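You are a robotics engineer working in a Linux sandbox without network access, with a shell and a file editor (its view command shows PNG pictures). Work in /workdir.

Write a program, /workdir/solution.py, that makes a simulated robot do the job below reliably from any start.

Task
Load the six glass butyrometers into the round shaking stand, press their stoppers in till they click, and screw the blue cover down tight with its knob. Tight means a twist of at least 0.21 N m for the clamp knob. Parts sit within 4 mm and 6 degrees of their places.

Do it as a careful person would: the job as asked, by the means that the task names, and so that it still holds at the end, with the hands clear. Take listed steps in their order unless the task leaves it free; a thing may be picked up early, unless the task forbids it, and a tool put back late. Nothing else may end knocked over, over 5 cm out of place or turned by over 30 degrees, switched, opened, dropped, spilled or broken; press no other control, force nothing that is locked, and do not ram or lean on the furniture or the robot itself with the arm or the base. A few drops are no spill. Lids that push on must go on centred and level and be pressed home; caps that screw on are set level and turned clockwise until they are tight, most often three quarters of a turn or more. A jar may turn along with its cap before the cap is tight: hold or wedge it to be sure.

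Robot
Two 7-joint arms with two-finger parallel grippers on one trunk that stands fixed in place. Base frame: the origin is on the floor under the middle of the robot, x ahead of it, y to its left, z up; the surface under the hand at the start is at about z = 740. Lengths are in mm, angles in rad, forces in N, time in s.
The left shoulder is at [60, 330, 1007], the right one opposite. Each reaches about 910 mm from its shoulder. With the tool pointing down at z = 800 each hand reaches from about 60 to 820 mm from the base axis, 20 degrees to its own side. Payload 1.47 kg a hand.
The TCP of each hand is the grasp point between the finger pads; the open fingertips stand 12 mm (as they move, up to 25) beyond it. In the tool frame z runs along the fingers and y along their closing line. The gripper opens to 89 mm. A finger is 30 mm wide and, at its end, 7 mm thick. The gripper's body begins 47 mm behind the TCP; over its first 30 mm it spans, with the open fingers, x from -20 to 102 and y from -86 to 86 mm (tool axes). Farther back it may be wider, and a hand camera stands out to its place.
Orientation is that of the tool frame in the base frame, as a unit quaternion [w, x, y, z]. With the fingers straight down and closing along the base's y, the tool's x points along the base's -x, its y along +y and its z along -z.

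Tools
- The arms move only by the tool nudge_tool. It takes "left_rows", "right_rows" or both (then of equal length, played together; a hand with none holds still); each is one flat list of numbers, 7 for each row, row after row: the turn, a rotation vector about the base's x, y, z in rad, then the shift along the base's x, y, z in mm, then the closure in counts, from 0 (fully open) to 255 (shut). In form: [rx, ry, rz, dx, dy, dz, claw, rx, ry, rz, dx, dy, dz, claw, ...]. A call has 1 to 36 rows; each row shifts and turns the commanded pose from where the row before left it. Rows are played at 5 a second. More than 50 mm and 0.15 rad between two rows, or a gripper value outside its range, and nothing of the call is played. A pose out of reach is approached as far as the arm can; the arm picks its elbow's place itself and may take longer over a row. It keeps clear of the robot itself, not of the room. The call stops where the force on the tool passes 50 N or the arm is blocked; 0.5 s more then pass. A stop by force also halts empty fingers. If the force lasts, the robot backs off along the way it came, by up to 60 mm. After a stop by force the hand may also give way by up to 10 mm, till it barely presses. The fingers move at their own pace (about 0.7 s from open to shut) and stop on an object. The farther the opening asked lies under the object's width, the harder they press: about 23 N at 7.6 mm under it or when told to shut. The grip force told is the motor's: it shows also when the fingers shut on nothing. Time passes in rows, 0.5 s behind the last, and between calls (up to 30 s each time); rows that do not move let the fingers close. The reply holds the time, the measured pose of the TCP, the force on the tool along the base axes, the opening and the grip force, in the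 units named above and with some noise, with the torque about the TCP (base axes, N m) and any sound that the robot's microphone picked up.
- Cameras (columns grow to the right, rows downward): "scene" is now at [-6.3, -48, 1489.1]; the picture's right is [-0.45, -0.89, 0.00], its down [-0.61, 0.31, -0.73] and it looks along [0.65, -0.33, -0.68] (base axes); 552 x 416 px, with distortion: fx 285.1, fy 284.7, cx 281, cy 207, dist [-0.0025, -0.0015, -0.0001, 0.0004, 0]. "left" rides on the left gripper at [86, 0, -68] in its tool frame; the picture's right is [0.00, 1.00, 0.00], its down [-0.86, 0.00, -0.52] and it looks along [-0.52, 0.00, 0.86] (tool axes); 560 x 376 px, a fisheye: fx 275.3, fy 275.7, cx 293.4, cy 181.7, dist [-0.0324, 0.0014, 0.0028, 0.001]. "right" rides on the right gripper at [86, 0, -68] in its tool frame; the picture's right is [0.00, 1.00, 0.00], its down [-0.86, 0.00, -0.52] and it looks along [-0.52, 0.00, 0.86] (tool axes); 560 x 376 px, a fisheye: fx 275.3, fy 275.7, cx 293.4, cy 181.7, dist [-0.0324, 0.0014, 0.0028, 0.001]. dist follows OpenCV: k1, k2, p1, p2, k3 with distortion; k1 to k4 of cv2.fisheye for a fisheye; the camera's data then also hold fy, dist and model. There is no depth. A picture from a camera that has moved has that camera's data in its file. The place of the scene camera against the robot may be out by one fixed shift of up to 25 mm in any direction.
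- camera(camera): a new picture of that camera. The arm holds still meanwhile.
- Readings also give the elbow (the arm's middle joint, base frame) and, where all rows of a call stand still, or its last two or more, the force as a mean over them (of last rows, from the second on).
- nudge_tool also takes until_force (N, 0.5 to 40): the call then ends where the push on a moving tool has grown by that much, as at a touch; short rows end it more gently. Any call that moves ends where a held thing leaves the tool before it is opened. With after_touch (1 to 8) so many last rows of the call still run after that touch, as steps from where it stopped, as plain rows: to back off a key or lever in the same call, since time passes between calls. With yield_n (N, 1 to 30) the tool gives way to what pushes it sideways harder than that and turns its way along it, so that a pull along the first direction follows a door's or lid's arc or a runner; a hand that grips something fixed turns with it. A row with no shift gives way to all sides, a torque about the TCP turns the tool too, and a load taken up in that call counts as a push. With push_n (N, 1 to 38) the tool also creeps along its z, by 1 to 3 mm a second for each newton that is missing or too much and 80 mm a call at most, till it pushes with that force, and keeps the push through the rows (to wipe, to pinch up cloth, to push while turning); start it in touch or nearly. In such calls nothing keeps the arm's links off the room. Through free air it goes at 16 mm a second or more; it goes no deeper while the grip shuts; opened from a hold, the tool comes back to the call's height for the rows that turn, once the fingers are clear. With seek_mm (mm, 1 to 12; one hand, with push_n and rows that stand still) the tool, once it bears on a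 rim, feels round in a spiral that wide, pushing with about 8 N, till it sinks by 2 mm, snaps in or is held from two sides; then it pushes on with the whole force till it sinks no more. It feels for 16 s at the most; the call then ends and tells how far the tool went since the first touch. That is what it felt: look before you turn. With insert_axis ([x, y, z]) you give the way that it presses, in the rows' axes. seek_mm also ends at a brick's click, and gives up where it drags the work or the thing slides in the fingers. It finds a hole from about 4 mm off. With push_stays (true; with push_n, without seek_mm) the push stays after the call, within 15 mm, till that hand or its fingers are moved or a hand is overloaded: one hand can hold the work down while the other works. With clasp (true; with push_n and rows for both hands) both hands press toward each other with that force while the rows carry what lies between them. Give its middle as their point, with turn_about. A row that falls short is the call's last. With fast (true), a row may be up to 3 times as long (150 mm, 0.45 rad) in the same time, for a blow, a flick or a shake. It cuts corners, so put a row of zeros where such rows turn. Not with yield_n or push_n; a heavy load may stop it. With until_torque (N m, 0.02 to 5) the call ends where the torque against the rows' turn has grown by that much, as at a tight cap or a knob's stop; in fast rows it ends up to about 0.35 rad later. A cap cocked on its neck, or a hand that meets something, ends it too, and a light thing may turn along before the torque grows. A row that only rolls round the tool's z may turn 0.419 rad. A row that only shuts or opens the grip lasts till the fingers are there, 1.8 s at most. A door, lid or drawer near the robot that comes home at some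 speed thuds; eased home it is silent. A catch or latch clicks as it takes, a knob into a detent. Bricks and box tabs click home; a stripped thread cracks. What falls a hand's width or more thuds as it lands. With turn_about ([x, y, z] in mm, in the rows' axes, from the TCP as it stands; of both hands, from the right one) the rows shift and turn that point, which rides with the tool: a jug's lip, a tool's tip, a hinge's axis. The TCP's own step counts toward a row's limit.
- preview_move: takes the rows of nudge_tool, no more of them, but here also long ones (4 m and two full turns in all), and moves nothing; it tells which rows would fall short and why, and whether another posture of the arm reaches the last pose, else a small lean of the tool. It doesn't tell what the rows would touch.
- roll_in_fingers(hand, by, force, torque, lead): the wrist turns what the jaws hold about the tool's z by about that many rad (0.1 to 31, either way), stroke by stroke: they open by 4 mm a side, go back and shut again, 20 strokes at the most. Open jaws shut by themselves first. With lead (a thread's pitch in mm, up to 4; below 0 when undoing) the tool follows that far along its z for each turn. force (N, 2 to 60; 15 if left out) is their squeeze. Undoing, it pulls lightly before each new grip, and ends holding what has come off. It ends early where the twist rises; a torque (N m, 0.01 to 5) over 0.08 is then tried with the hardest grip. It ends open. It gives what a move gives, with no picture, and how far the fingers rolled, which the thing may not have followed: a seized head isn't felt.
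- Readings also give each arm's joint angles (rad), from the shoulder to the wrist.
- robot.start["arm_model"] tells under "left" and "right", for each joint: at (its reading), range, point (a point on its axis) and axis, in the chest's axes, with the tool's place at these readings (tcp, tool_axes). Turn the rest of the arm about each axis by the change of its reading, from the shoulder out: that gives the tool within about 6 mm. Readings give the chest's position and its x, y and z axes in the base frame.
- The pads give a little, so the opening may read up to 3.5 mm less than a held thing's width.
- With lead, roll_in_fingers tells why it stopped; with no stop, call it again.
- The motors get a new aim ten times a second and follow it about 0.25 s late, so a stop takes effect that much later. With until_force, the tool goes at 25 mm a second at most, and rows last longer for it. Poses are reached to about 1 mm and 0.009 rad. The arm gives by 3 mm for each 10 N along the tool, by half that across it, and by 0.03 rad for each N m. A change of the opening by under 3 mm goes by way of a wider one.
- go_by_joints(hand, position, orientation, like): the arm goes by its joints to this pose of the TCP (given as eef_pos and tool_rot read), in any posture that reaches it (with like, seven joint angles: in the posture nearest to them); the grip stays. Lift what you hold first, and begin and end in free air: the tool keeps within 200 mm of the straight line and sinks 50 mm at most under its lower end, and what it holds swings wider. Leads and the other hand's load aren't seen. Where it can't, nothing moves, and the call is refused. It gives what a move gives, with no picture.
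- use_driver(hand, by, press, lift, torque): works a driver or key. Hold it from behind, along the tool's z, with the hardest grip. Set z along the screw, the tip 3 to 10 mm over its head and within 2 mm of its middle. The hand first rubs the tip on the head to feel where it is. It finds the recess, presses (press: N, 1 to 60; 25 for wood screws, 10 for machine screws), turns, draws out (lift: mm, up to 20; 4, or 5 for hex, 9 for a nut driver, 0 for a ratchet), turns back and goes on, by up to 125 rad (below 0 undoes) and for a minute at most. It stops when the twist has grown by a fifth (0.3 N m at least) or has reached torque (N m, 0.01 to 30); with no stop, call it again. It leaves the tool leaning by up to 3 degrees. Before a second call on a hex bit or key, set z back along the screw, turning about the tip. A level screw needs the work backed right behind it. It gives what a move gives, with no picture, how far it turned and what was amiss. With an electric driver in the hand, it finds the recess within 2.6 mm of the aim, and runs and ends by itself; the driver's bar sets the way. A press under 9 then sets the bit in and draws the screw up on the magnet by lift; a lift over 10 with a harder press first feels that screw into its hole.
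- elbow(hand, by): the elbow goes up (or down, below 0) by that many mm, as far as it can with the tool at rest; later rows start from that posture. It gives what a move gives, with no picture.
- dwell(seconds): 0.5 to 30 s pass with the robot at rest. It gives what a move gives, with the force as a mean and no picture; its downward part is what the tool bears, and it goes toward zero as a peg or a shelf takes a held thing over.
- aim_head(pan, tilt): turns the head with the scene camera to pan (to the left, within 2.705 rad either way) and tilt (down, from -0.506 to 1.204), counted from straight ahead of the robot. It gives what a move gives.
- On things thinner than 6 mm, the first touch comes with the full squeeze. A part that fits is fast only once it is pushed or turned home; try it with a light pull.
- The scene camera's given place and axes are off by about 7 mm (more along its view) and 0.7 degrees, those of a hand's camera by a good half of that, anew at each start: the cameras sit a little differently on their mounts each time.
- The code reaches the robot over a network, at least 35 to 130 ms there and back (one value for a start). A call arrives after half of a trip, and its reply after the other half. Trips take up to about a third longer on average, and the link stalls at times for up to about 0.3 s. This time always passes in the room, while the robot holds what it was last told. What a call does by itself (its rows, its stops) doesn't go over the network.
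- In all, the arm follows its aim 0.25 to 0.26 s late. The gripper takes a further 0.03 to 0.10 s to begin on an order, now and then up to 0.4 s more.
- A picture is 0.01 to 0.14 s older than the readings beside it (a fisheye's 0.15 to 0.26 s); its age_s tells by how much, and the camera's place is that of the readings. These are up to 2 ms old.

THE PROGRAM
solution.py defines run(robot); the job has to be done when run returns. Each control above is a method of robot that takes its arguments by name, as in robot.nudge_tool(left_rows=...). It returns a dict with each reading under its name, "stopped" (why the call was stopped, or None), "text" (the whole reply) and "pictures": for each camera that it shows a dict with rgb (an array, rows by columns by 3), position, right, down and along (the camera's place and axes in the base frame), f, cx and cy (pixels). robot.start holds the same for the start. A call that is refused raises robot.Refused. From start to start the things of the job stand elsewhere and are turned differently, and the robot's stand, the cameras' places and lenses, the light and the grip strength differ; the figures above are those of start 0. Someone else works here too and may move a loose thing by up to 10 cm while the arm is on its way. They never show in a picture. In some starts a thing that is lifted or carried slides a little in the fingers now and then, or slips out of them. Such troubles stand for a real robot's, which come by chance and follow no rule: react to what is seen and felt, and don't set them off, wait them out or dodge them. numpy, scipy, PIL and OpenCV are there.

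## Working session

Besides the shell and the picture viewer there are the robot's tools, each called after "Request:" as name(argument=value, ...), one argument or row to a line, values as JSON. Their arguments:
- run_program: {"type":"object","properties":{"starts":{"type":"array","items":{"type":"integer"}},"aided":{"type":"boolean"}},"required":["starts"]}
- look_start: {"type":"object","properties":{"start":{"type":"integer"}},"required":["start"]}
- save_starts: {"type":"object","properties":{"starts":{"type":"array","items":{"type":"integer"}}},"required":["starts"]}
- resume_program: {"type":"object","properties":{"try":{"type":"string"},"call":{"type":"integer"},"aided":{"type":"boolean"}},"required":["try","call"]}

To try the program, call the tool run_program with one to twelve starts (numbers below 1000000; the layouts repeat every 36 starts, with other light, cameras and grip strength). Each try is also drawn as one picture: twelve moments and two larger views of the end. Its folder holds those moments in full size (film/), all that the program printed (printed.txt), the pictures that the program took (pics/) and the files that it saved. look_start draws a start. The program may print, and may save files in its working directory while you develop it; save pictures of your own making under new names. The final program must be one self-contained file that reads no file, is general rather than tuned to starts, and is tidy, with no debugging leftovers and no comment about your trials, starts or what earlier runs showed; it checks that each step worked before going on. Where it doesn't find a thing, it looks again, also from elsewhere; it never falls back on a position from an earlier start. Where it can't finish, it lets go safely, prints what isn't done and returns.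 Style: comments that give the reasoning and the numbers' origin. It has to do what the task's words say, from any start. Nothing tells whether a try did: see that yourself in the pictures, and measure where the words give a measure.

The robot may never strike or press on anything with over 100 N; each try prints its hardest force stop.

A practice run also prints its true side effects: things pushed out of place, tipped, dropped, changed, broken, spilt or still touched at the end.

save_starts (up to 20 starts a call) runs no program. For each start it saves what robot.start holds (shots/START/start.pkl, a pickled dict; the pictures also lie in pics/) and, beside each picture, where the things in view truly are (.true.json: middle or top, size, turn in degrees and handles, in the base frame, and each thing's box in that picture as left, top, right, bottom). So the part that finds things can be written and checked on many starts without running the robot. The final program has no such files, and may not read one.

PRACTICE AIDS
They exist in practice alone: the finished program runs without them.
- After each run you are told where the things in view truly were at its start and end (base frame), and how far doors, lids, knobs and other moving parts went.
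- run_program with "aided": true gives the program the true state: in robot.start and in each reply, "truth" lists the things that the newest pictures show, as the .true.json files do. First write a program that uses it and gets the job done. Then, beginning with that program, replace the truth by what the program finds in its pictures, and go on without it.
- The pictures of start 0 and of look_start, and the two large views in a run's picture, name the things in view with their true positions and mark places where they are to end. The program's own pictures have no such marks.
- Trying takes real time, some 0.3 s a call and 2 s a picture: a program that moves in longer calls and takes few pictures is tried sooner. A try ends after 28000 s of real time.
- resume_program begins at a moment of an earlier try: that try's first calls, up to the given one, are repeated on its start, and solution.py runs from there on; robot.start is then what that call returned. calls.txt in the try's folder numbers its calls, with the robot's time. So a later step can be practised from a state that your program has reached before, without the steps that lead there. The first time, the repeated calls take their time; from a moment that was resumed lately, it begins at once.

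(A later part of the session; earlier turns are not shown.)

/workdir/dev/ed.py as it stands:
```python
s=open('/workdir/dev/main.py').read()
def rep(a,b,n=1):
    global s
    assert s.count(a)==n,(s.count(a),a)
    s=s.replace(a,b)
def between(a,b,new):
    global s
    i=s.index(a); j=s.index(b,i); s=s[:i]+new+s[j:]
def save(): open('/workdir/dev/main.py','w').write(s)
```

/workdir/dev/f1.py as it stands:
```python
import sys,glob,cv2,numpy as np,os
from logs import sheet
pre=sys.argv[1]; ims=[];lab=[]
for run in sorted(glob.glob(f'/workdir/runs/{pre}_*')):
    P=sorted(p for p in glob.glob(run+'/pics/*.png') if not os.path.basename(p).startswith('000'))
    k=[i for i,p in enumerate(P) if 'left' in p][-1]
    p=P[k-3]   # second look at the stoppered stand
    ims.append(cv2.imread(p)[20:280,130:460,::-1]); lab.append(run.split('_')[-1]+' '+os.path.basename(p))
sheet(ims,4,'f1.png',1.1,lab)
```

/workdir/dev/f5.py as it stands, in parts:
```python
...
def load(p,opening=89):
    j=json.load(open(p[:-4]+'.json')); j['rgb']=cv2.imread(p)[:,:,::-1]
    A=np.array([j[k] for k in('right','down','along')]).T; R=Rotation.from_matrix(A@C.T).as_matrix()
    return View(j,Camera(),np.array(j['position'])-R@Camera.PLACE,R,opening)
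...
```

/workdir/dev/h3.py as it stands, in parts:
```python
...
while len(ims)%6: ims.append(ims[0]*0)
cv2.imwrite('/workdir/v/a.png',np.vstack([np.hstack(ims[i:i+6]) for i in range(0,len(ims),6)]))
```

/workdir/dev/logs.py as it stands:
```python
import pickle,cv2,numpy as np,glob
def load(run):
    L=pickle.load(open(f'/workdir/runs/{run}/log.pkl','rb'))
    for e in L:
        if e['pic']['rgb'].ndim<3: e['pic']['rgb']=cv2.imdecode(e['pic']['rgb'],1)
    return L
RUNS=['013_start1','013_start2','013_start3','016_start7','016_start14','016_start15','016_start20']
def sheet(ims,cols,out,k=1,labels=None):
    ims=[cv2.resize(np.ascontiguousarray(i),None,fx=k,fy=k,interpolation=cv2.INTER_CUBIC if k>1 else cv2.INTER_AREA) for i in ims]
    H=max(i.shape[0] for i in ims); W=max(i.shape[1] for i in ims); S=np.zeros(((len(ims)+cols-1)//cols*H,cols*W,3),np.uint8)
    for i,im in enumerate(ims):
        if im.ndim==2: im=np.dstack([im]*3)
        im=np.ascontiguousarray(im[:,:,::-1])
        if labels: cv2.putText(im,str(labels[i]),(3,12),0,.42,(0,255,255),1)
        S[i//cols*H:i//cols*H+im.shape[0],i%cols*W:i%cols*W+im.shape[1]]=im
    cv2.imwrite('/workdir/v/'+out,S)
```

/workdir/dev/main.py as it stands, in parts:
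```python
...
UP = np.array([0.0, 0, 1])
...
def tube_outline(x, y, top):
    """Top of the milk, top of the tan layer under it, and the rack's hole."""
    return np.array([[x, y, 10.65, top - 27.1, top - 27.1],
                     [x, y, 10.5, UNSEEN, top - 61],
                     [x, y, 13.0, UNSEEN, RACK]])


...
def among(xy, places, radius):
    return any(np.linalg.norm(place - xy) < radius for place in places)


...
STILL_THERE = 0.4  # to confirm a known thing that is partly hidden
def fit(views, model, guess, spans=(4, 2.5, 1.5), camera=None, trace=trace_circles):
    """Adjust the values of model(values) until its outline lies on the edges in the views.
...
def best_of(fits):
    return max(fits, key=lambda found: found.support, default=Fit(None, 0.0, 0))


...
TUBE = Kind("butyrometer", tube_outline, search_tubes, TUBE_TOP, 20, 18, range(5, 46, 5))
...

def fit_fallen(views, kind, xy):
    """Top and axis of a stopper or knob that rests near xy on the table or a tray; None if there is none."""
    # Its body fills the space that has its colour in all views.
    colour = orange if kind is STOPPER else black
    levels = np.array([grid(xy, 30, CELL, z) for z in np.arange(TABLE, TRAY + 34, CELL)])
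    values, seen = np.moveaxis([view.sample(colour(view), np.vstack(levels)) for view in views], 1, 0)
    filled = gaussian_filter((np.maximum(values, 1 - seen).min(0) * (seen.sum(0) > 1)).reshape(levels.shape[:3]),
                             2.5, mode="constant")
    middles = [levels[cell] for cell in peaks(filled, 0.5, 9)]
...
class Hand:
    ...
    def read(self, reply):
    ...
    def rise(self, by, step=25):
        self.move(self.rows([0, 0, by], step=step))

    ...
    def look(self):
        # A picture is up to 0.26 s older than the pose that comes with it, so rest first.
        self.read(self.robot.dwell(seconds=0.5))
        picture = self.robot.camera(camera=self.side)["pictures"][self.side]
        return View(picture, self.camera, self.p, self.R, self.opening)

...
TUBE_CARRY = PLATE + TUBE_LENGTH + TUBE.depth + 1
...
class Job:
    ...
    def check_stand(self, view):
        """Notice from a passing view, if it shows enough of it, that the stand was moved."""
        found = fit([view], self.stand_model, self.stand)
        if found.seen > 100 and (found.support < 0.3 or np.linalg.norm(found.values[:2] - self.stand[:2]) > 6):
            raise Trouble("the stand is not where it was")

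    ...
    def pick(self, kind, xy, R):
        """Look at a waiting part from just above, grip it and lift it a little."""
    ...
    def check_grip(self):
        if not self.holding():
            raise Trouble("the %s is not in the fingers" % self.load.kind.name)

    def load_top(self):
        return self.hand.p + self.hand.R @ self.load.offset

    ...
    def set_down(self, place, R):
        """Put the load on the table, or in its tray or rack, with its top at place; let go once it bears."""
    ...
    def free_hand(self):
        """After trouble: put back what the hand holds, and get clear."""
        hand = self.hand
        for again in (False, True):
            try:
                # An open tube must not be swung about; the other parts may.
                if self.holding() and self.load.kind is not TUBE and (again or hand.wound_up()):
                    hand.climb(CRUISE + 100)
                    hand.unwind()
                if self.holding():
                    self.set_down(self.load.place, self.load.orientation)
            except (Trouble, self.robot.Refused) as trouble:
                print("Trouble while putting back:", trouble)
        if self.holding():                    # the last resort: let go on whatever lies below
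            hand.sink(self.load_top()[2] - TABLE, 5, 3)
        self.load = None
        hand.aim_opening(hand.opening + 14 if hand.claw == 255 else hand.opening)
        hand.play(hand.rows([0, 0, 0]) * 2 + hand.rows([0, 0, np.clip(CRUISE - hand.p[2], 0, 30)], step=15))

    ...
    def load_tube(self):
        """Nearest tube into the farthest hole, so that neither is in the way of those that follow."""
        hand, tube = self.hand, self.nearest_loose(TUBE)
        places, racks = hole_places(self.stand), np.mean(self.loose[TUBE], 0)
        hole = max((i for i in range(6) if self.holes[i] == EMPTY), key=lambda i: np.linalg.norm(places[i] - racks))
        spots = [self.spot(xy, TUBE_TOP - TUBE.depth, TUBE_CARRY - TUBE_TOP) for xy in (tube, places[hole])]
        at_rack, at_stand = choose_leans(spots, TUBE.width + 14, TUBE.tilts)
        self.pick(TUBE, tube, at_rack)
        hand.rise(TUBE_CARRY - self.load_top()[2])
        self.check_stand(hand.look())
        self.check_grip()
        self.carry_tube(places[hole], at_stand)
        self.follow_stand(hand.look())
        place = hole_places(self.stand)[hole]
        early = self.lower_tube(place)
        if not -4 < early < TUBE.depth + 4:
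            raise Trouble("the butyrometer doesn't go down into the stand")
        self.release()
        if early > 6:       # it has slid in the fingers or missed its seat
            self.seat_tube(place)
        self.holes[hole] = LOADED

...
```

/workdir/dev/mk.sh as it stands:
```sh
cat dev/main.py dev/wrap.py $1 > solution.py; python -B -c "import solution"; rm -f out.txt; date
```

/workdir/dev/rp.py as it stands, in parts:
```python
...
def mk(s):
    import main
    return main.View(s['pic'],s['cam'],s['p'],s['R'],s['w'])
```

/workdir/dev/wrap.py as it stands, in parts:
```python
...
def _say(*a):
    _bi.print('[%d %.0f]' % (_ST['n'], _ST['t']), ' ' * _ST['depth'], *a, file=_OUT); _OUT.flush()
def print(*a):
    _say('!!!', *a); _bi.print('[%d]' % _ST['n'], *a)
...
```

```bash
cd /workdir/dev && cat > h6.py <<'EOF'
from rp import *
import main,os
from main import *
from multiprocessing import Pool
D=pickle.load(open('/tmp/h1.pkl','rb'))
D=[d for d in D if d['where']=='rack' or d['tilt']>22 or d['run'].startswith('061')]
def one(d):
    v=mk(d['s']); top=d['top']
    F=[fit([v],lambda z:tube_outline(*top[:2],z[0])[:2],[top[2]-s],(3,1.5)) for s in range(0,21,4)]
    held=max([f.support for f in F if abs(top[2]-f.values[0])<8],default=0); slid=max([f.support for f in F if 8<=top[2]-f.values[0]<22],default=0)
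    return d['tilt'],top[2]-d['true']['foot_top_z'][1],held,slid
with Pool(3) as p: A=np.array(p.map(one,D))
for slid in (0,1):
    for t in range(5,50,5):
        B=A[(abs(A[:,0]-t)<2.5)&((A[:,1]>8)==slid)]
        if len(B): print('slid' if slid else 'ok',t,len(B),'slid-held',np.percentile(B[:,3]-B[:,2],[0,10,50,90,100]),'alarms',[(B[:,3]>B[:,2]+m).sum() for m in (0,0.1,0.2)])
EOF
timeout 500 python h6.py
```

```text
ok 5 37 slid-held [-0.6  -0.47 -0.34 -0.21 -0.14] alarms [np.int64(0), np.int64(0), np.int64(0)]
ok 10 221 slid-held [-0.76 -0.54 -0.34 -0.21 -0.07] alarms [np.int64(0), np.int64(0), np.int64(0)]
ok 15 69 slid-held [-0.66 -0.55 -0.34 -0.24 -0.01] alarms [np.int64(0), np.int64(0), np.int64(0)]
ok 20 20 slid-held [-0.68 -0.58 -0.45 -0.25 -0.19] alarms [np.int64(0), np.int64(0), np.int64(0)]
ok 25 18 slid-held [-0.61 -0.6  -0.43 -0.19 -0.15] alarms [np.int64(0), np.int64(0), np.int64(0)]
ok 30 24 slid-held [-0.69 -0.63 -0.49 -0.3   0.14] alarms [np.int64(1), np.int64(1), np.int64(0)]
ok 35 28 slid-held [-0.67 -0.55 -0.39  0.2   0.59] alarms [np.int64(4), np.int64(4), np.int64(3)]
ok 40 16 slid-held [-0.53 -0.48 -0.26 -0.05  0.11] alarms [np.int64(1), np.int64(1), np.int64(0)]
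ok 45 36 slid-held [-0.71 -0.63 -0.48  0.2   0.74] alarms [np.int64(7), np.int64(6), np.int64(3)]
slid 5 2 slid-held [0.5  0.5  0.51 0.51 0.51] alarms [np.int64(2), np.int64(2), np.int64(2)]
slid 10 16 slid-held [0.18 0.31 0.52 0.66 0.71] alarms [np.int64(16), np.int64(16), np.int64(15)]
slid 15 6 slid-held [0.31 0.32 0.42 0.69 0.74] alarms [np.int64(6), np.int64(6), np.int64(6)]
slid 20 6 slid-held [0.37 0.39 0.48 0.67 0.72] alarms [np.int64(6), np.int64(6), np.int64(6)]
slid 25 2 slid-held [0.55 0.56 0.6  0.64 0.66] alarms [np.int64(2), np.int64(2), np.int64(2)]
slid 30 2 slid-held [-0.29 -0.19  0.21  0.61  0.71] alarms [np.int64(1), np.int64(1), np.int64(1)]
slid 35 4 slid-held [0.02 0.06 0.15 0.26 0.3 ] alarms [np.int64(4), np.int64(3), np.int64(1)]
slid 40 4 slid-held [0.04 0.04 0.18 0.4  0.44] alarms [np.int64(4), np.int64(2), np.int64(2)]
slid 45 4 slid-held [-0.5  -0.45 -0.17  0.    0.  ] alarms [np.int64(0), np.int64(0), np.int64(0)]
```

```bash
cd /workdir/dev && python - <<'EOF'
exec(open('ed.py').read())
rep('''def fit_fallen(views, kind, xy):''','''def tube_has_slid(view, top):
    """Whether the milk in a held tube shows over 8 mm lower than it should.  With the
    tool tilted by more than 27 degrees the camera sees the tube end-on, and can't tell."""
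    best = best_of(fit([view], lambda z: tube_outline(*top[:2], *z)[:2], [top[2] - slide], (3, 1.5))
                   for slide in range(0, TUBE.depth + 1, 4))
    return -view.R[2, 2] > np.cos(np.radians(27)) and best.support > STILL_THERE and top[2] - best.values[0] > 8


def fit_fallen(views, kind, xy):''')
rep('''        self.pick(TUBE, tube, at_rack)
        hand.rise(TUBE_CARRY - self.load_top()[2])
        self.check_stand(hand.look())
        self.check_grip()
''','''        for again in (False, True):
            self.pick(TUBE, tube, at_rack)
            hand.rise(TUBE_CARRY - self.load_top()[2])
            view = hand.look()
            self.check_grip()
            if again or not tube_has_slid(view, self.load_top()):
                break
            self.set_down(self.load.place, at_rack)     # held by its very end, it might fall on the way
        self.check_stand(view)
''')
save()
EOF
cat > x17.py <<'EOF'


# harness: the first grip on each tube is as if it had slid by 16 mm; stop after the tubes
_grip = Job.grip; _seen = []
def _grip2(self, kind, width, top, p, R):
    first = not among(top[:2], _seen, 10); _seen.append(top[:2])
    s = 16 * UP * (kind is TUBE and first and 'straighten' not in _ST['tag'])
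    _grip(self, kind, width, top + s, p + s, R)
    self.load = self.load._replace(place=top)
Job.grip = _grip2
def _stop(self): self.tight = True
Job.fit_stopper = _stop
_ths = tube_has_slid
def tube_has_slid(view, top):
    r = _ths(view, top); _say('  has_slid', r, 'tilt', float(np.degrees(np.arccos(-view.R[2, 2])))); return r
EOF
cd .. && sh dev/mk.sh dev/x17.py
```

```text
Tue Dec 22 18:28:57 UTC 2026
```

Request:
run_program(
  starts=[163,22],
  aided=true,
)

```text
start 163: the program ran to its end; ended at 547 s after 388 calls; force stops 0; side effects: none; picture: runs/062_start163/film.png
truly, at the start (base frame, mm): shaking stand middle [679.0, -397.0, 865.0], turned -152.0 degrees; butyrometer middle [502.0, -446.0, 841.0], turned -135.0 degrees; butyrometer middle [442.0, -506.0, 841.0], turned -135.0 degrees; butyrometer middle [555.0, -499.0, 841.0], turned -135.0 degrees; butyrometer middle [495.0, -559.0, 841.0], turned -135.0 degrees; butyrometer middle [608.0, -552.0, 841.0], turned -135.0 degrees; butyrometer middle [548.0, -612.0, 841.0], turned -135.0 degrees; stand cover middle [884.0, -269.0, 755.0], turned -132.0 degrees; rubber stopper middle [646.0, -172.0, 759.0], turned -135.0 degrees; rubber stopper middle [688.0, -130.0, 759.0], turned -135.0 degrees; rubber stopper middle [682.0, -209.0, 759.0], turned -135.0 degrees; rubber stopper middle [725.0, -166.0, 759.0], turned -135.0 degrees; rubber stopper middle [719.0, -246.0, 759.0], turned -135.0 degrees; rubber stopper middle [762.0, -203.0, 759.0], turned -135.0 degrees; clamp knob middle [766.0, -106.0, 751.0], turned -161.0 degrees
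truly, at the end (base frame, mm): shaking stand middle [679.0, -397.0, 865.0], turned -152.0 degrees; butyrometer middle [723.0, -425.0, 841.0], turned -54.0 degrees; butyrometer middle [633.0, -421.0, 841.0], turned -143.0 degrees; butyrometer middle [725.0, -372.0, 841.0], turned 176.0 degrees; butyrometer middle [634.0, -370.0, 841.0], turned -93.0 degrees; butyrometer middle [680.0, -344.0, 841.0], turned -154.0 degrees; butyrometer middle [678.0, -449.0, 841.0], turned -84.0 degrees; stand cover middle [884.0, -269.0, 755.0], turned -132.0 degrees; rubber stopper middle [646.0, -172.0, 759.0], turned -135.0 degrees; rubber stopper middle [688.0, -130.0, 759.0], turned -135.0 degrees; rubber stopper middle [682.0, -209.0, 759.0], turned -135.0 degrees; rubber stopper middle [725.0, -166.0, 759.0], turned -135.0 degrees; rubber stopper middle [719.0, -246.0, 759.0], turned -135.0 degrees; rubber stopper middle [762.0, -203.0, 759.0], turned -135.0 degrees; clamp knob middle [766.0, -106.0, 751.0], turned -161.0 degrees
[219] Trouble: the butyrometer is not in the fingers
[388] Done: six butyrometers loaded and stoppered, the cover on and its knob tight.

start 22: the program ran to its end; ended at 429 s after 317 calls; force stops 0; side effects: none; picture: runs/062_start22/film.png
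truly, at the start (base frame, mm): shaking stand middle [707.0, -418.0, 865.0], turned -130.0 degrees; butyrometer middle [502.0, -446.0, 841.0], turned -135.0 degrees; butyrometer middle [442.0, -506.0, 841.0], turned -135.0 degrees; butyrometer middle [555.0, -499.0, 841.0], turned -135.0 degrees; butyrometer middle [495.0, -559.0, 841.0], turned -135.0 degrees; butyrometer middle [608.0, -552.0, 841.0], turned -135.0 degrees; butyrometer middle [548.0, -612.0, 841.0], turned -135.0 degrees; stand cover middle [828.0, -280.0, 755.0], turned -133.0 degrees; rubber stopper middle [646.0, -172.0, 759.0], turned -135.0 degrees; rubber stopper middle [688.0, -130.0, 759.0], turned -135.0 degrees; rubber stopper middle [682.0, -209.0, 759.0], turned -135.0 degrees; rubber stopper middle [725.0, -166.0, 759.0], turned -135.0 degrees; rubber stopper middle [719.0, -246.0, 759.0], turned -135.0 degrees; rubber stopper middle [762.0, -203.0, 759.0], turned -135.0 degrees; clamp knob middle [855.0, -124.0, 751.0], turned -103.0 degrees
truly, at the end (base frame, mm): shaking stand middle [707.0, -418.0, 865.0], turned -130.0 degrees; butyrometer middle [689.0, -370.0, 841.0], turned -134.0 degrees; butyrometer middle [674.0, -458.0, 841.0], turned -124.0 degrees; butyrometer middle [759.0, -427.0, 841.0], turned -124.0 degrees; butyrometer middle [656.0, -410.0, 841.0], turned -73.0 degrees; butyrometer middle [741.0, -379.0, 841.0], turned -165.0 degrees; butyrometer middle [725.0, -468.0, 841.0], turned -85.0 degrees; stand cover middle [828.0, -280.0, 755.0], turned -133.0 degrees; rubber stopper middle [646.0, -172.0, 759.0], turned -135.0 degrees; rubber stopper middle [688.0, -130.0, 759.0], turned -135.0 degrees; rubber stopper middle [682.0, -209.0, 759.0], turned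 -135.0 degrees; rubber stopper middle [725.0, -166.0, 759.0], turned -135.0 degrees; rubber stopper middle [719.0, -246.0, 759.0], turned -135.0 degrees; rubber stopper middle [762.0, -203.0, 759.0], turned -135.0 degrees; clamp knob middle [855.0, -124.0, 751.0], turned -103.0 degrees
[317] Done: six butyrometers loaded and stoppered, the cover on and its knob tight.
```

```bash
cd /workdir && cp dev/main.py solution.py && for d in runs/062_*; do echo == $d; grep -h "= lower_tube\|has_slid\|straighten_tube \|Trouble\|= seat_tube" $d/out.txt | sed 's/^\[\([0-9]*\) [0-9]*\] */\1 /' | cut -c1-110 | tr '\n' ';'; done; awk 'length>120' solution.py
```

```text
== runs/062_start163
63 has_slid False tilt 40.072030684252894;71 = lower_tube 16.0;91 = seat_tube True;106 has_slid True tilt 10.108797850623576;111 = lower_tube 16.1;139 = lower_tube 0.1;154 has_slid False tilt 44.86897915034845;163 = lower_tube 15.9;192 = seat_tube True;208 has_slid False tilt 5.237671665900507;219 !!! Trouble: the butyrometer is not in the fingers;282 = seat_tube True;299 has_slid True tilt 10.334169319951107;302 = lower_tube 16.0;330 = lower_tube -0.1;350 has_slid True tilt 10.038834444408083;354 = lower_tube 16.0;384 = lower_tube 1.3;== runs/062_start22
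61 has_slid False tilt 34.943365262354945;68 = lower_tube 15.9;87 = seat_tube True;104 has_slid True tilt 20.139957744775934;106 = lower_tube 15.9;132 = lower_tube 0.3;147 has_slid True tilt 9.92659791507704;149 = lower_tube 15.9;173 = lower_tube 0.0;188 has_slid False tilt 35.02502857301122;201 = lower_tube 15.9;222 = seat_tube True;236 has_slid True tilt 10.131072598207039;240 = lower_tube 15.7;268 = lower_tube -0.0;285 has_slid True tilt 9.948358200305236;290 = lower_tube 16.0;313 = lower_tube -0.1;
```

```bash
cd /workdir && cp dev/main.py dev/main_v10.py && cmp dev/main.py solution.py && tail -3 solution.py
```

```text
def run(robot):
    Job(robot).run()
```

Request:
run_program(
  starts=[168,169,170,171,172,173,174,175,176,177,178,179],
)

```text
start 168: the program ran to its end; ended at 783 s after 431 calls; force stops 0; side effects: none; picture: runs/063_start168/film.png
truly, at the start (base frame, mm): shaking stand middle [664.0, -378.0, 865.0], turned -135.0 degrees; butyrometer middle [502.0, -446.0, 841.0], turned -135.0 degrees; butyrometer middle [442.0, -506.0, 841.0], turned -135.0 degrees; butyrometer middle [555.0, -499.0, 841.0], turned -135.0 degrees; butyrometer middle [495.0, -559.0, 841.0], turned -135.0 degrees; butyrometer middle [608.0, -552.0, 841.0], turned -135.0 degrees; butyrometer middle [548.0, -612.0, 841.0], turned -135.0 degrees; stand cover middle [870.0, -259.0, 755.0], turned -136.0 degrees; rubber stopper middle [646.0, -172.0, 759.0], turned -135.0 degrees; rubber stopper middle [688.0, -130.0, 759.0], turned -135.0 degrees; rubber stopper middle [682.0, -209.0, 759.0], turned -135.0 degrees; rubber stopper middle [725.0, -166.0, 759.0], turned -135.0 degrees; rubber stopper middle [719.0, -246.0, 759.0],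 turned -135.0 degrees; rubber stopper middle [762.0, -203.0, 759.0], turned -135.0 degrees; clamp knob middle [861.0, -110.0, 751.0], turned -146.0 degrees
truly, at the end (base frame, mm): shaking stand middle [664.0, -378.0, 865.0], turned -135.0 degrees; butyrometer middle [651.0, -328.0, 841.0], turned -135.0 degrees; butyrometer middle [701.0, -341.0, 841.0], turned -95.0 degrees; butyrometer middle [613.0, -364.0, 841.0], turned -75.0 degrees; butyrometer middle [627.0, -414.0, 841.0], turned -135.0 degrees; stand cover middle [664.0, -378.0, 960.0], turned -136.0 degrees; rubber stopper middle [651.0, -328.0, 937.0], turned -155.0 degrees; rubber stopper middle [613.0, -364.0, 937.0], turned -156.0 degrees; rubber stopper middle [701.0, -341.0, 937.0], turned -55.0 degrees; rubber stopper middle [627.0, -414.0, 937.0], turned -106.0 degrees; rubber stopper middle [714.0, -392.0, 937.0], turned -105.0 degrees; rubber stopper middle [677.0, -428.0, 937.0], turned 165.0 degrees; clamp knob middle [664.0, -378.0, 987.0], turned -137.0 degrees
Done: six butyrometers loaded and stoppered, the cover on and its knob tight.

start 169: the program ran to its end; ended at 833 s after 468 calls; force stops 0; side effects: none; picture: runs/063_start169/film.png
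truly, at the start (base frame, mm): shaking stand middle [713.0, -417.0, 865.0], turned -127.0 degrees; butyrometer middle [502.0, -446.0, 841.0], turned -135.0 degrees; butyrometer middle [442.0, -506.0, 841.0], turned -135.0 degrees; butyrometer middle [555.0, -499.0, 841.0], turned -135.0 degrees; butyrometer middle [495.0, -559.0, 841.0], turned -135.0 degrees; butyrometer middle [608.0, -552.0, 841.0], turned -135.0 degrees; butyrometer middle [548.0, -612.0, 841.0], turned -135.0 degrees; stand cover middle [842.0, -275.0, 755.0], turned -135.0 degrees; rubber stopper middle [646.0, -172.0, 759.0], turned -135.0 degrees; rubber stopper middle [688.0, -130.0, 759.0], turned -135.0 degrees; rubber stopper middle [682.0, -209.0, 759.0], turned -135.0 degrees; rubber stopper middle [725.0, -166.0, 759.0], turned -135.0 degrees; rubber stopper middle [719.0, -246.0, 759.0], turned -135.0 degrees; rubber stopper middle [762.0, -203.0, 759.0], turned -135.0 degrees; clamp knob middle [849.0, -100.0, 751.0], turned -162.0 degrees
truly, at the end (base frame, mm): shaking stand middle [713.0, -417.0, 865.0], turned -127.0 degrees; butyrometer middle [692.0, -369.0, 841.0], turned -125.0 degrees; butyrometer middle [682.0, -459.0, 841.0], turned -125.0 degrees; butyrometer middle [661.0, -410.0, 841.0], turned -65.0 degrees; butyrometer middle [744.0, -376.0, 841.0], turned -165.0 degrees; stand cover middle [713.0, -417.0, 960.0], turned -127.0 degrees; rubber stopper middle [692.0, -369.0, 937.0], turned -145.0 degrees; rubber stopper middle [661.0, -410.0, 937.0], turned -145.0 degrees; rubber stopper middle [733.0, -465.0, 937.0], turned -146.0 degrees; rubber stopper middle [682.0, -459.0, 937.0], turned -116.0 degrees; rubber stopper middle [744.0, -376.0, 937.0],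 turned -106.0 degrees; clamp knob middle [713.0, -417.0, 987.0], turned -152.0 degrees
Done: six butyrometers loaded and stoppered, the cover on and its knob tight.

start 170: the program ran to its end; ended at 869 s after 470 calls; force stops 0; side effects: none; picture: runs/063_start170/film.png
truly, at the start (base frame, mm): shaking stand middle [655.0, -426.0, 865.0], turned -139.0 degrees; butyrometer middle [502.0, -446.0, 841.0], turned -135.0 degrees; butyrometer middle [442.0, -506.0, 841.0], turned -135.0 degrees; butyrometer middle [555.0, -499.0, 841.0], turned -135.0 degrees; butyrometer middle [495.0, -559.0, 841.0], turned -135.0 degrees; butyrometer middle [608.0, -552.0, 841.0], turned -135.0 degrees; butyrometer middle [548.0, -612.0, 841.0], turned -135.0 degrees; stand cover middle [829.0, -336.0, 755.0], turned -135.0 degrees; rubber stopper middle [646.0, -172.0, 759.0], turned -135.0 degrees; rubber stopper middle [688.0, -130.0, 759.0], turned -135.0 degrees; rubber stopper middle [682.0, -209.0, 759.0], turned -135.0 degrees; rubber stopper middle [725.0, -166.0, 759.0], turned -135.0 degrees; rubber stopper middle [719.0, -246.0, 759.0], turned -135.0 degrees; rubber stopper middle [762.0, -203.0, 759.0], turned -135.0 degrees; clamp knob middle [857.0, -210.0, 751.0], turned -125.0 degrees
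truly, at the end (base frame, mm): shaking stand middle [655.0, -426.0, 865.0], turned -139.0 degrees; butyrometer middle [645.0, -375.0, 841.0], turned -135.0 degrees; butyrometer middle [616.0, -460.0, 841.0], turned -135.0 degrees; butyrometer middle [695.0, -391.0, 841.0], turned -96.0 degrees; butyrometer middle [666.0, -477.0, 841.0], turned -65.0 degrees; butyrometer middle [705.0, -443.0, 841.0], turned -135.0 degrees; butyrometer middle [606.0, -408.0, 841.0], turned -85.0 degrees; stand cover middle [656.0, -425.0, 960.0], turned -79.0 degrees; rubber stopper middle [645.0, -375.0, 937.0], turned -135.0 degrees; rubber stopper middle [606.0, -408.0, 937.0], turned 165.0 degrees; rubber stopper middle [695.0, -391.0, 937.0], turned -56.0 degrees; rubber stopper middle [616.0, -460.0, 937.0], turned -135.0 degrees; rubber stopper middle [705.0, -443.0, 937.0], turned -136.0 degrees; rubber stopper middle [666.0, -477.0, 937.0], turned 166.0 degrees; clamp knob middle [655.0, -426.0, 987.0], turned -131.0 degrees
Done: six butyrometers loaded and stoppered, the cover on and its knob tight.

start 171: the program ran to its end; ended at 898 s after 518 calls; force stops 0; side effects: none; picture: runs/063_start171/film.png
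truly, at the start (base frame, mm): shaking stand middle [675.0, -413.0, 865.0], turned -161.0 degrees; butyrometer middle [502.0, -446.0, 841.0], turned -135.0 degrees; butyrometer middle [442.0, -506.0, 841.0], turned -135.0 degrees; butyrometer middle [555.0, -499.0, 841.0], turned -135.0 degrees; butyrometer middle [495.0, -559.0, 841.0], turned -135.0 degrees; butyrometer middle [608.0, -552.0, 841.0], turned -135.0 degrees; butyrometer middle [548.0, -612.0, 841.0], turned -135.0 degrees; stand cover middle [847.0, -293.0, 755.0], turned -122.0 degrees; rubber stopper middle [646.0, -172.0, 759.0], turned -135.0 degrees; rubber stopper middle [688.0, -130.0, 759.0], turned -135.0 degrees; rubber stopper middle [682.0, -209.0, 759.0], turned -135.0 degrees; rubber stopper middle [725.0, -166.0, 759.0], turned -135.0 degrees; rubber stopper middle [719.0, -246.0, 759.0], turned -135.0 degrees; rubber stopper middle [762.0, -203.0, 759.0], turned -135.0 degrees; clamp knob middle [769.0, -74.0, 751.0], turned -123.0 degrees
truly, at the end (base frame, mm): shaking stand middle [675.0, -413.0, 865.0], turned -161.0 degrees; butyrometer middle [625.0, -430.0, 841.0], turned -155.0 degrees; butyrometer middle [724.0, -397.0, 841.0], turned 165.0 degrees; butyrometer middle [636.0, -379.0, 841.0], turned -105.0 degrees; butyrometer middle [686.0, -362.0, 841.0], turned -165.0 degrees; butyrometer middle [666.0, -465.0, 841.0], turned -93.0 degrees; stand cover middle [675.0, -413.0, 960.0], turned -101.0 degrees; rubber stopper middle [666.0, -465.0, 937.0], turned -96.0 degrees; rubber stopper middle [625.0, -430.0, 937.0], turned -167.0 degrees; rubber stopper middle [714.0, -448.0, 937.0], turned -176.0 degrees; rubber stopper middle [636.0, -379.0, 937.0], turned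 -125.0 degrees; rubber stopper middle [724.0, -397.0, 937.0], turned -135.0 degrees; rubber stopper middle [686.0, -362.0, 937.0], turned -156.0 degrees; clamp knob middle [675.0, -413.0, 987.0], turned -106.0 degrees
Trouble: the butyrometer is not in the fingers
Done: six butyrometers loaded and stoppered, the cover on and its knob tight.

start 172: the program ran to its end; ended at 896 s after 559 calls; force stops 0; side effects: none; picture: runs/063_start172/film.png
truly, at the start (base frame, mm): shaking stand middle [643.0, -385.0, 865.0], turned -101.0 degrees; butyrometer middle [502.0, -446.0, 841.0], turned -135.0 degrees; butyrometer middle [442.0, -506.0, 841.0], turned -135.0 degrees; butyrometer middle [555.0, -499.0, 841.0], turned -135.0 degrees; butyrometer middle [495.0, -559.0, 841.0], turned -135.0 degrees; butyrometer middle [608.0, -552.0, 841.0], turned -135.0 degrees; butyrometer middle [548.0, -612.0, 841.0], turned -135.0 degrees; stand cover middle [856.0, -273.0, 755.0], turned -124.0 degrees; rubber stopper middle [646.0, -172.0, 759.0], turned -135.0 degrees; rubber stopper middle [688.0, -130.0, 759.0], turned -135.0 degrees; rubber stopper middle [682.0, -209.0, 759.0], turned -135.0 degrees; rubber stopper middle [725.0, -166.0, 759.0], turned -135.0 degrees; rubber stopper middle [719.0, -246.0, 759.0], turned -135.0 degrees; rubber stopper middle [762.0, -203.0, 759.0], turned -135.0 degrees; clamp knob middle [819.0, -98.0, 751.0], turned -150.0 degrees
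truly, at the end (base frame, mm): shaking stand middle [643.0, -385.0, 865.0], turned -101.0 degrees; butyrometer middle [691.0, -368.0, 841.0], turned -105.0 degrees; butyrometer middle [593.0, -402.0, 841.0], turned -155.0 degrees; butyrometer middle [652.0, -335.0, 841.0], turned -58.0 degrees; butyrometer middle [603.0, -351.0, 841.0], turned -105.0 degrees; butyrometer middle [633.0, -436.0, 841.0], turned -95.0 degrees; stand cover middle [643.0, -386.0, 960.0], turned -101.0 degrees; rubber stopper middle [652.0, -335.0, 937.0], turned -155.0 degrees; rubber stopper middle [593.0, -402.0, 937.0], turned -156.0 degrees; rubber stopper middle [682.0, -419.0, 937.0], turned 175.0 degrees; rubber stopper middle [603.0, -351.0, 937.0], turned -125.0 degrees; rubber stopper middle [691.0, -368.0, 937.0], turned -120.0 degrees; rubber stopper middle [633.0, -436.0, 937.0], turned -95.0 degrees; clamp knob middle [643.0, -385.0, 987.0], turned -122.0 degrees
Trouble: the butyrometer is not in the fingers
Trouble: the butyrometer is not in the fingers
Done: six butyrometers loaded and stoppered, the cover on and its knob tight.

start 173: the program ran to its end; ended at 845 s after 462 calls; force stops 0; side effects: none; picture: runs/063_start173/film.png
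truly, at the start (base frame, mm): shaking stand middle [650.0, -370.0, 865.0], turned -149.0 degrees; butyrometer middle [502.0, -446.0, 841.0], turned -135.0 degrees; butyrometer middle [442.0, -506.0, 841.0], turned -135.0 degrees; butyrometer middle [555.0, -499.0, 841.0], turned -135.0 degrees; butyrometer middle [495.0, -559.0, 841.0], turned -135.0 degrees; butyrometer middle [608.0, -552.0, 841.0], turned -135.0 degrees; butyrometer middle [548.0, -612.0, 841.0], turned -135.0 degrees; stand cover middle [848.0, -290.0, 755.0], turned -125.0 degrees; rubber stopper middle [646.0, -172.0, 759.0], turned -135.0 degrees; rubber stopper middle [688.0, -130.0, 759.0], turned -135.0 degrees; rubber stopper middle [682.0, -209.0, 759.0], turned -135.0 degrees; rubber stopper middle [725.0, -166.0, 759.0], turned -135.0 degrees; rubber stopper middle [719.0, -246.0, 759.0], turned -135.0 degrees; rubber stopper middle [762.0, -203.0, 759.0], turned -135.0 degrees; clamp knob middle [813.0, -148.0, 751.0], turned -142.0 degrees
truly, at the end (base frame, mm): shaking stand middle [650.0, -370.0, 865.0], turned -149.0 degrees; butyrometer middle [649.0, -319.0, 841.0], turned -145.0 degrees; butyrometer middle [650.0, -423.0, 841.0], turned -76.0 degrees; butyrometer middle [694.0, -344.0, 841.0], turned -93.0 degrees; butyrometer middle [604.0, -345.0, 841.0], turned -93.0 degrees; butyrometer middle [696.0, -395.0, 841.0], turned -145.0 degrees; butyrometer middle [605.0, -397.0, 841.0], turned -145.0 degrees; stand cover middle [650.0, -370.0, 960.0], turned -89.0 degrees; rubber stopper middle [650.0, -423.0, 937.0], turned -65.0 degrees; rubber stopper middle [604.0, -345.0, 937.0], turned -86.0 degrees; rubber stopper middle [694.0, -344.0, 937.0], turned -56.0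 degrees; rubber stopper middle [605.0, -397.0, 937.0], turned -126.0 degrees; rubber stopper middle [696.0, -395.0, 937.0], turned -96.0 degrees; rubber stopper middle [649.0, -319.0, 937.0], turned -146.0 degrees; clamp knob middle [650.0, -370.0, 987.0], turned -132.0 degrees
Done: six butyrometers loaded and stoppered, the cover on and its knob tight.

start 174: the program ran to its end; ended at 842 s after 509 calls; force stops 0; side effects: none; picture: runs/063_start174/film.png
truly, at the start (base frame, mm): shaking stand middle [660.0, -394.0, 865.0], turned -153.0 degrees; butyrometer middle [502.0, -446.0, 841.0], turned -135.0 degrees; butyrometer middle [442.0, -506.0, 841.0], turned -135.0 degrees; butyrometer middle [555.0, -499.0, 841.0], turned -135.0 degrees; butyrometer middle [495.0, -559.0, 841.0], turned -135.0 degrees; butyrometer middle [608.0, -552.0, 841.0], turned -135.0 degrees; butyrometer middle [548.0, -612.0, 841.0], turned -135.0 degrees; stand cover middle [883.0, -273.0, 755.0], turned -129.0 degrees; rubber stopper middle [646.0, -172.0, 759.0], turned -135.0 degrees; rubber stopper middle [688.0, -130.0, 759.0], turned -135.0 degrees; rubber stopper middle [682.0, -209.0, 759.0], turned -135.0 degrees; rubber stopper middle [725.0, -166.0, 759.0], turned -135.0 degrees; rubber stopper middle [719.0, -246.0, 759.0], turned -135.0 degrees; rubber stopper middle [762.0, -203.0, 759.0], turned -135.0 degrees; clamp knob middle [798.0, -141.0, 751.0], turned -132.0 degrees
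truly, at the end (base frame, mm): shaking stand middle [659.0, -394.0, 865.0], turned -153.0 degrees; butyrometer middle [656.0, -446.0, 841.0], turned -84.0 degrees; butyrometer middle [617.0, -366.0, 841.0], turned -95.0 degrees; butyrometer middle [662.0, -342.0, 841.0], turned -157.0 degrees; butyrometer middle [613.0, -418.0, 841.0], turned -144.0 degrees; stand cover middle [659.0, -394.0, 960.0], turned -94.0 degrees; rubber stopper middle [662.0, -342.0, 937.0], turned -176.0 degrees; rubber stopper middle [617.0, -366.0, 937.0], turned -125.0 degrees; rubber stopper middle [706.0, -371.0, 937.0], turned -76.0 degrees; rubber stopper middle [613.0, -418.0, 937.0], turned -125.0 degrees; rubber stopper middle [703.0, -424.0, 937.0], turned -105.0 degrees; rubber stopper middle [656.0, -446.0, 937.0], turned -66.0 degrees; clamp knob middle [659.0, -394.0, 987.0], turned -103.0 degrees
Done: six butyrometers loaded and stoppered, the cover on and its knob tight.

start 175: the program ran to its end; ended at 804 s after 466 calls; force stops 0; side effects: none; picture: runs/063_start175/film.png
truly, at the start (base frame, mm): shaking stand middle [652.0, -401.0, 865.0], turned -157.0 degrees; butyrometer middle [502.0, -446.0, 841.0], turned -135.0 degrees; butyrometer middle [442.0, -506.0, 841.0], turned -135.0 degrees; butyrometer middle [555.0, -499.0, 841.0], turned -135.0 degrees; butyrometer middle [495.0, -559.0, 841.0], turned -135.0 degrees; butyrometer middle [608.0, -552.0, 841.0], turned -135.0 degrees; butyrometer middle [548.0, -612.0, 841.0], turned -135.0 degrees; stand cover middle [816.0, -295.0, 755.0], turned -136.0 degrees; rubber stopper middle [646.0, -172.0, 759.0], turned -135.0 degrees; rubber stopper middle [688.0, -130.0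, 759.0], turned -135.0 degrees; rubber stopper middle [682.0, -209.0, 759.0], turned -135.0 degrees; rubber stopper middle [725.0, -166.0, 759.0], turned -135.0 degrees; rubber stopper middle [719.0, -246.0, 759.0], turned -135.0 degrees; rubber stopper middle [762.0, -203.0, 759.0], turned -135.0 degrees; clamp knob middle [734.0, -73.0, 751.0], turned -148.0 degrees
truly, at the end (base frame, mm): shaking stand middle [652.0, -401.0, 865.0], turned -157.0 degrees; butyrometer middle [659.0, -349.0, 841.0], turned -151.0 degrees; butyrometer middle [645.0, -453.0, 841.0], turned -85.0 degrees; butyrometer middle [701.0, -380.0, 841.0], turned -105.0 degrees; butyrometer middle [611.0, -370.0, 841.0], turned -95.0 degrees; butyrometer middle [694.0, -432.0, 841.0], turned -154.0 degrees; butyrometer middle [604.0, -421.0, 841.0], turned -155.0 degrees; stand cover middle [653.0, -400.0, 960.0], turned -97.0 degrees; rubber stopper middle [645.0, -453.0, 937.0], turned -86.0 degrees; rubber stopper middle [604.0, -421.0, 937.0], turned -155.0 degrees; rubber stopper middle [694.0, -432.0, 937.0], turned -175.0 degrees; rubber stopper middle [611.0, -370.0, 937.0], turned -127.0 degrees; rubber stopper middle [701.0, -380.0, 937.0], turned -125.0 degrees; rubber stopper middle [659.0, -349.0, 937.0], turned -155.0 degrees; clamp knob middle [652.0, -401.0, 987.0], turned -135.0 degrees
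Done: six butyrometers loaded and stoppered, the cover on and its knob tight.

start 176: the program ran to its end; ended at 875 s after 487 calls; force stops 0; side effects: none; picture: runs/063_start176/film.png
truly, at the start (base frame, mm): shaking stand middle [673.0, -396.0, 865.0], turned -160.0 degrees; butyrometer middle [502.0, -446.0, 841.0], turned -135.0 degrees; butyrometer middle [442.0, -506.0, 841.0], turned -135.0 degrees; butyrometer middle [555.0, -499.0, 841.0], turned -135.0 degrees; butyrometer middle [495.0, -559.0, 841.0], turned -135.0 degrees; butyrometer middle [608.0, -552.0, 841.0], turned -135.0 degrees; butyrometer middle [548.0, -612.0, 841.0], turned -135.0 degrees; stand cover middle [859.0, -284.0, 755.0], turned -131.0 degrees; rubber stopper middle [646.0, -172.0, 759.0], turned -135.0 degrees; rubber stopper middle [688.0, -130.0, 759.0], turned -135.0 degrees; rubber stopper middle [682.0, -209.0, 759.0], turned -135.0 degrees; rubber stopper middle [725.0, -166.0, 759.0], turned -135.0 degrees; rubber stopper middle [719.0, -246.0, 759.0], turned -135.0 degrees; rubber stopper middle [762.0, -203.0, 759.0], turned -135.0 degrees; clamp knob middle [777.0, -136.0, 751.0], turned -141.0 degrees
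truly, at the end (base frame, mm): shaking stand middle [673.0, -396.0, 865.0], turned -160.0 degrees; butyrometer middle [624.0, -413.0, 841.0], turned -155.0 degrees; butyrometer middle [722.0, -378.0, 841.0], turned -115.0 degrees; butyrometer middle [632.0, -362.0, 841.0], turned -105.0 degrees; butyrometer middle [682.0, -345.0, 841.0], turned -165.0 degrees; butyrometer middle [664.0, -447.0, 841.0], turned -84.0 degrees; stand cover middle [673.0, -396.0, 960.0], turned -100.0 degrees; rubber stopper middle [664.0, -447.0, 937.0], turned -96.0 degrees; rubber stopper middle [624.0, -413.0, 937.0], turned -155.0 degrees; rubber stopper middle [713.0, -429.0, 937.0], turned -175.0 degrees; rubber stopper middle [632.0, -362.0, 937.0], turned -135.0 degrees; rubber stopper middle [722.0, -378.0, 937.0], turned -105.0 degrees; rubber stopper middle [682.0, -345.0, 937.0], turned -156.0 degrees; clamp knob middle [673.0, -396.0, 987.0], turned -156.0 degrees
Trouble: the knob is not in the fingers
Done: six butyrometers loaded and stoppered, the cover on and its knob tight.

start 177: the program ran to its end; ended at 878 s after 496 calls; force stops 0; side effects: none; picture: runs/063_start177/film.png
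truly, at the start (base frame, mm): shaking stand middle [649.0, -385.0, 865.0], turned -103.0 degrees; butyrometer middle [502.0, -446.0, 841.0], turned -135.0 degrees; butyrometer middle [442.0, -506.0, 841.0], turned -135.0 degrees; butyrometer middle [555.0, -499.0, 841.0], turned -135.0 degrees; butyrometer middle [495.0, -559.0, 841.0], turned -135.0 degrees; butyrometer middle [608.0, -552.0, 841.0], turned -135.0 degrees; butyrometer middle [548.0, -612.0, 841.0], turned -135.0 degrees; stand cover middle [850.0, -308.0, 755.0], turned -134.0 degrees; rubber stopper middle [646.0, -172.0, 759.0], turned -135.0 degrees; rubber stopper middle [688.0, -130.0, 759.0], turned -135.0 degrees; rubber stopper middle [682.0, -209.0, 759.0], turned -135.0 degrees; rubber stopper middle [725.0, -166.0, 759.0], turned -135.0 degrees; rubber stopper middle [719.0, -246.0, 759.0], turned -135.0 degrees; rubber stopper middle [762.0, -203.0, 759.0], turned -135.0 degrees; clamp knob middle [818.0, -110.0, 751.0], turned -127.0 degrees
truly, at the end (base frame, mm): shaking stand middle [649.0, -385.0, 865.0], turned -103.0 degrees; butyrometer middle [699.0, -369.0, 841.0], turned -115.0 degrees; butyrometer middle [599.0, -399.0, 841.0], turned -155.0 degrees; butyrometer middle [660.0, -333.0, 841.0], turned -68.0 degrees; butyrometer middle [611.0, -349.0, 841.0], turned -103.0 degrees; butyrometer middle [637.0, -435.0, 841.0], turned -95.0 degrees; stand cover middle [649.0, -384.0, 960.0], turned -103.0 degrees; rubber stopper middle [660.0, -333.0, 937.0], turned 174.0 degrees; rubber stopper middle [599.0, -399.0, 937.0], turned -155.0 degrees; rubber stopper middle [687.0, -421.0, 937.0], turned 174.0 degrees; rubber stopper middle [611.0, -349.0, 937.0], turned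 -125.0 degrees; rubber stopper middle [699.0, -369.0, 937.0], turned -105.0 degrees; rubber stopper middle [637.0, -435.0, 937.0], turned -76.0 degrees; clamp knob middle [649.0, -385.0, 987.0], turned -123.0 degrees
Trouble: the butyrometer is not in the fingers
Done: six butyrometers loaded and stoppered, the cover on and its knob tight.

start 178: the program ran to its end; ended at 914 s after 522 calls; force stops 0; side effects: none; picture: runs/063_start178/film.png
truly, at the start (base frame, mm): shaking stand middle [671.0, -410.0, 865.0], turned -125.0 degrees; butyrometer middle [502.0, -446.0, 841.0], turned -135.0 degrees; butyrometer middle [442.0, -506.0, 841.0], turned -135.0 degrees; butyrometer middle [555.0, -499.0, 841.0], turned -135.0 degrees; butyrometer middle [495.0, -559.0, 841.0], turned -135.0 degrees; butyrometer middle [608.0, -552.0, 841.0], turned -135.0 degrees; butyrometer middle [548.0, -612.0, 841.0], turned -135.0 degrees; stand cover middle [844.0, -296.0, 755.0], turned -127.0 degrees; rubber stopper middle [646.0, -172.0, 759.0], turned -135.0 degrees; rubber stopper middle [688.0, -130.0, 759.0], turned -135.0 degrees; rubber stopper middle [682.0, -209.0, 759.0], turned -135.0 degrees; rubber stopper middle [725.0, -166.0, 759.0], turned -135.0 degrees; rubber stopper middle [719.0, -246.0, 759.0], turned -135.0 degrees; rubber stopper middle [762.0, -203.0, 759.0], turned -135.0 degrees; clamp knob middle [819.0, -115.0, 751.0], turned -130.0 degrees
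truly, at the end (base frame, mm): shaking stand middle [671.0, -409.0, 865.0], turned -125.0 degrees; butyrometer middle [649.0, -362.0, 841.0], turned -125.0 degrees; butyrometer middle [641.0, -453.0, 841.0], turned -125.0 degrees; butyrometer middle [701.0, -367.0, 841.0], turned -85.0 degrees; butyrometer middle [693.0, -457.0, 841.0], turned -75.0 degrees; butyrometer middle [724.0, -415.0, 841.0], turned -125.0 degrees; butyrometer middle [619.0, -405.0, 841.0], turned -63.0 degrees; stand cover middle [672.0, -409.0, 960.0], turned -125.0 degrees; rubber stopper middle [641.0, -452.0, 937.0], turned -95.0 degrees; rubber stopper middle [619.0, -405.0, 937.0], turned -146.0 degrees; rubber stopper middle [693.0, -457.0, 937.0], turned -145.0 degrees; rubber stopper middle [649.0, -362.0, 937.0], turned -146.0 degrees; rubber stopper middle [724.0, -415.0, 937.0], turned -161.0 degrees; rubber stopper middle [701.0, -367.0, 937.0], turned -175.0 degrees; clamp knob middle [671.0, -409.0, 987.0], turned -103.0 degrees
Trouble: stopped in row 3 (right hand): the held thing left the tool; the commanded pose is now the measured one
Done: six butyrometers loaded and stoppered, the cover on and its knob tight.

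start 179: the program ran to its end; ended at 842 s after 496 calls; force stops 0; side effects: none; picture: runs/063_start179/film.png
truly, at the start (base frame, mm): shaking stand middle [660.0, -414.0, 865.0], turned -151.0 degrees; butyrometer middle [502.0, -446.0, 841.0], turned -135.0 degrees; butyrometer middle [442.0, -506.0, 841.0], turned -135.0 degrees; butyrometer middle [555.0, -499.0, 841.0], turned -135.0 degrees; butyrometer middle [495.0, -559.0, 841.0], turned -135.0 degrees; butyrometer middle [608.0, -552.0, 841.0], turned -135.0 degrees; butyrometer middle [548.0, -612.0, 841.0], turned -135.0 degrees; stand cover middle [871.0, -259.0, 755.0], turned -137.0 degrees; rubber stopper middle [646.0, -172.0, 759.0], turned -135.0 degrees; rubber stopper middle [688.0, -130.0, 759.0], turned -135.0 degrees; rubber stopper middle [682.0, -209.0, 759.0], turned -135.0 degrees; rubber stopper middle [725.0, -166.0, 759.0], turned -135.0 degrees; rubber stopper middle [719.0, -246.0, 759.0], turned -135.0 degrees; rubber stopper middle [762.0, -203.0, 759.0], turned -135.0 degrees; clamp knob middle [764.0, -74.0, 751.0], turned -113.0 degrees
truly, at the end (base frame, mm): shaking stand middle [660.0, -414.0, 865.0], turned -151.0 degrees; butyrometer middle [704.0, -442.0, 841.0], turned -140.0 degrees; butyrometer middle [613.0, -439.0, 841.0], turned -145.0 degrees; butyrometer middle [706.0, -389.0, 841.0], turned -105.0 degrees; butyrometer middle [616.0, -387.0, 841.0], turned -95.0 degrees; butyrometer middle [662.0, -361.0, 841.0], turned -155.0 degrees; butyrometer middle [658.0, -465.0, 841.0], turned -85.0 degrees; stand cover middle [660.0, -413.0, 960.0], turned -152.0 degrees; rubber stopper middle [662.0, -361.0, 937.0], turned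 -155.0 degrees; rubber stopper middle [616.0, -387.0, 937.0], turned -86.0 degrees; rubber stopper middle [706.0, -389.0, 937.0], turned -65.0 degrees; rubber stopper middle [613.0, -439.0, 937.0], turned -126.0 degrees; rubber stopper middle [704.0, -442.0, 937.0], turned -124.0 degrees; rubber stopper middle [658.0, -465.0, 937.0], turned -85.0 degrees; clamp knob middle [660.0, -414.0, 987.0], turned -102.0 degrees
Done: six butyrometers loaded and stoppered, the cover on and its knob tight.
```

```bash
cd /workdir && python dev/f1.py 063 2>&1 | tail -3; python - <<'EOF'
import cv2,glob,numpy as np
ims=[]
for d in sorted(glob.glob('/workdir/runs/063_*')):
    f=sorted(glob.glob(d+'/pics/*_right.png'))[-1]; im=cv2.resize(cv2.imread(f),None,fx=0.45,fy=0.45,interpolation=cv2.INTER_AREA); cv2.putText(im,d[-3:],(3,14),0,0.5,(0,255,255),1); ims.append(im)
B=np.vstack([np.hstack(ims[i:i+6]) for i in (0,6)]); A=cv2.imread('/workdir/v/f1.png'); A=cv2.resize(A,(int(A.shape[1]*0.7),int(A.shape[0]*0.7)),interpolation=cv2.INTER_AREA)
S=np.zeros((A.shape[0]+B.shape[0],B.shape[1],3),np.uint8); S[:A.shape[0],:A.shape[1]]=A; S[A.shape[0]:]=B; cv2.imwrite('/workdir/v/a.png',S)
EOF
grep -n "roll_in" runs/063_start176/calls.txt; tail -9 runs/063_start176/calls.txt | tr '\n' ';'
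```

```text
478:478 773.2 s roll_in_fingers
479:479 832.6 s roll_in_fingers
480:480 865.9 s roll_in_fingers
479 832.6 s roll_in_fingers;480 865.9 s roll_in_fingers;481 867.4 s nudge_tool;482 868.5 s nudge_tool;483 871.0 s nudge_tool;484 872.1 s dwell;485 872.1 s camera;486 873.1 s nudge_tool;487 874.7 s nudge_tool;
```

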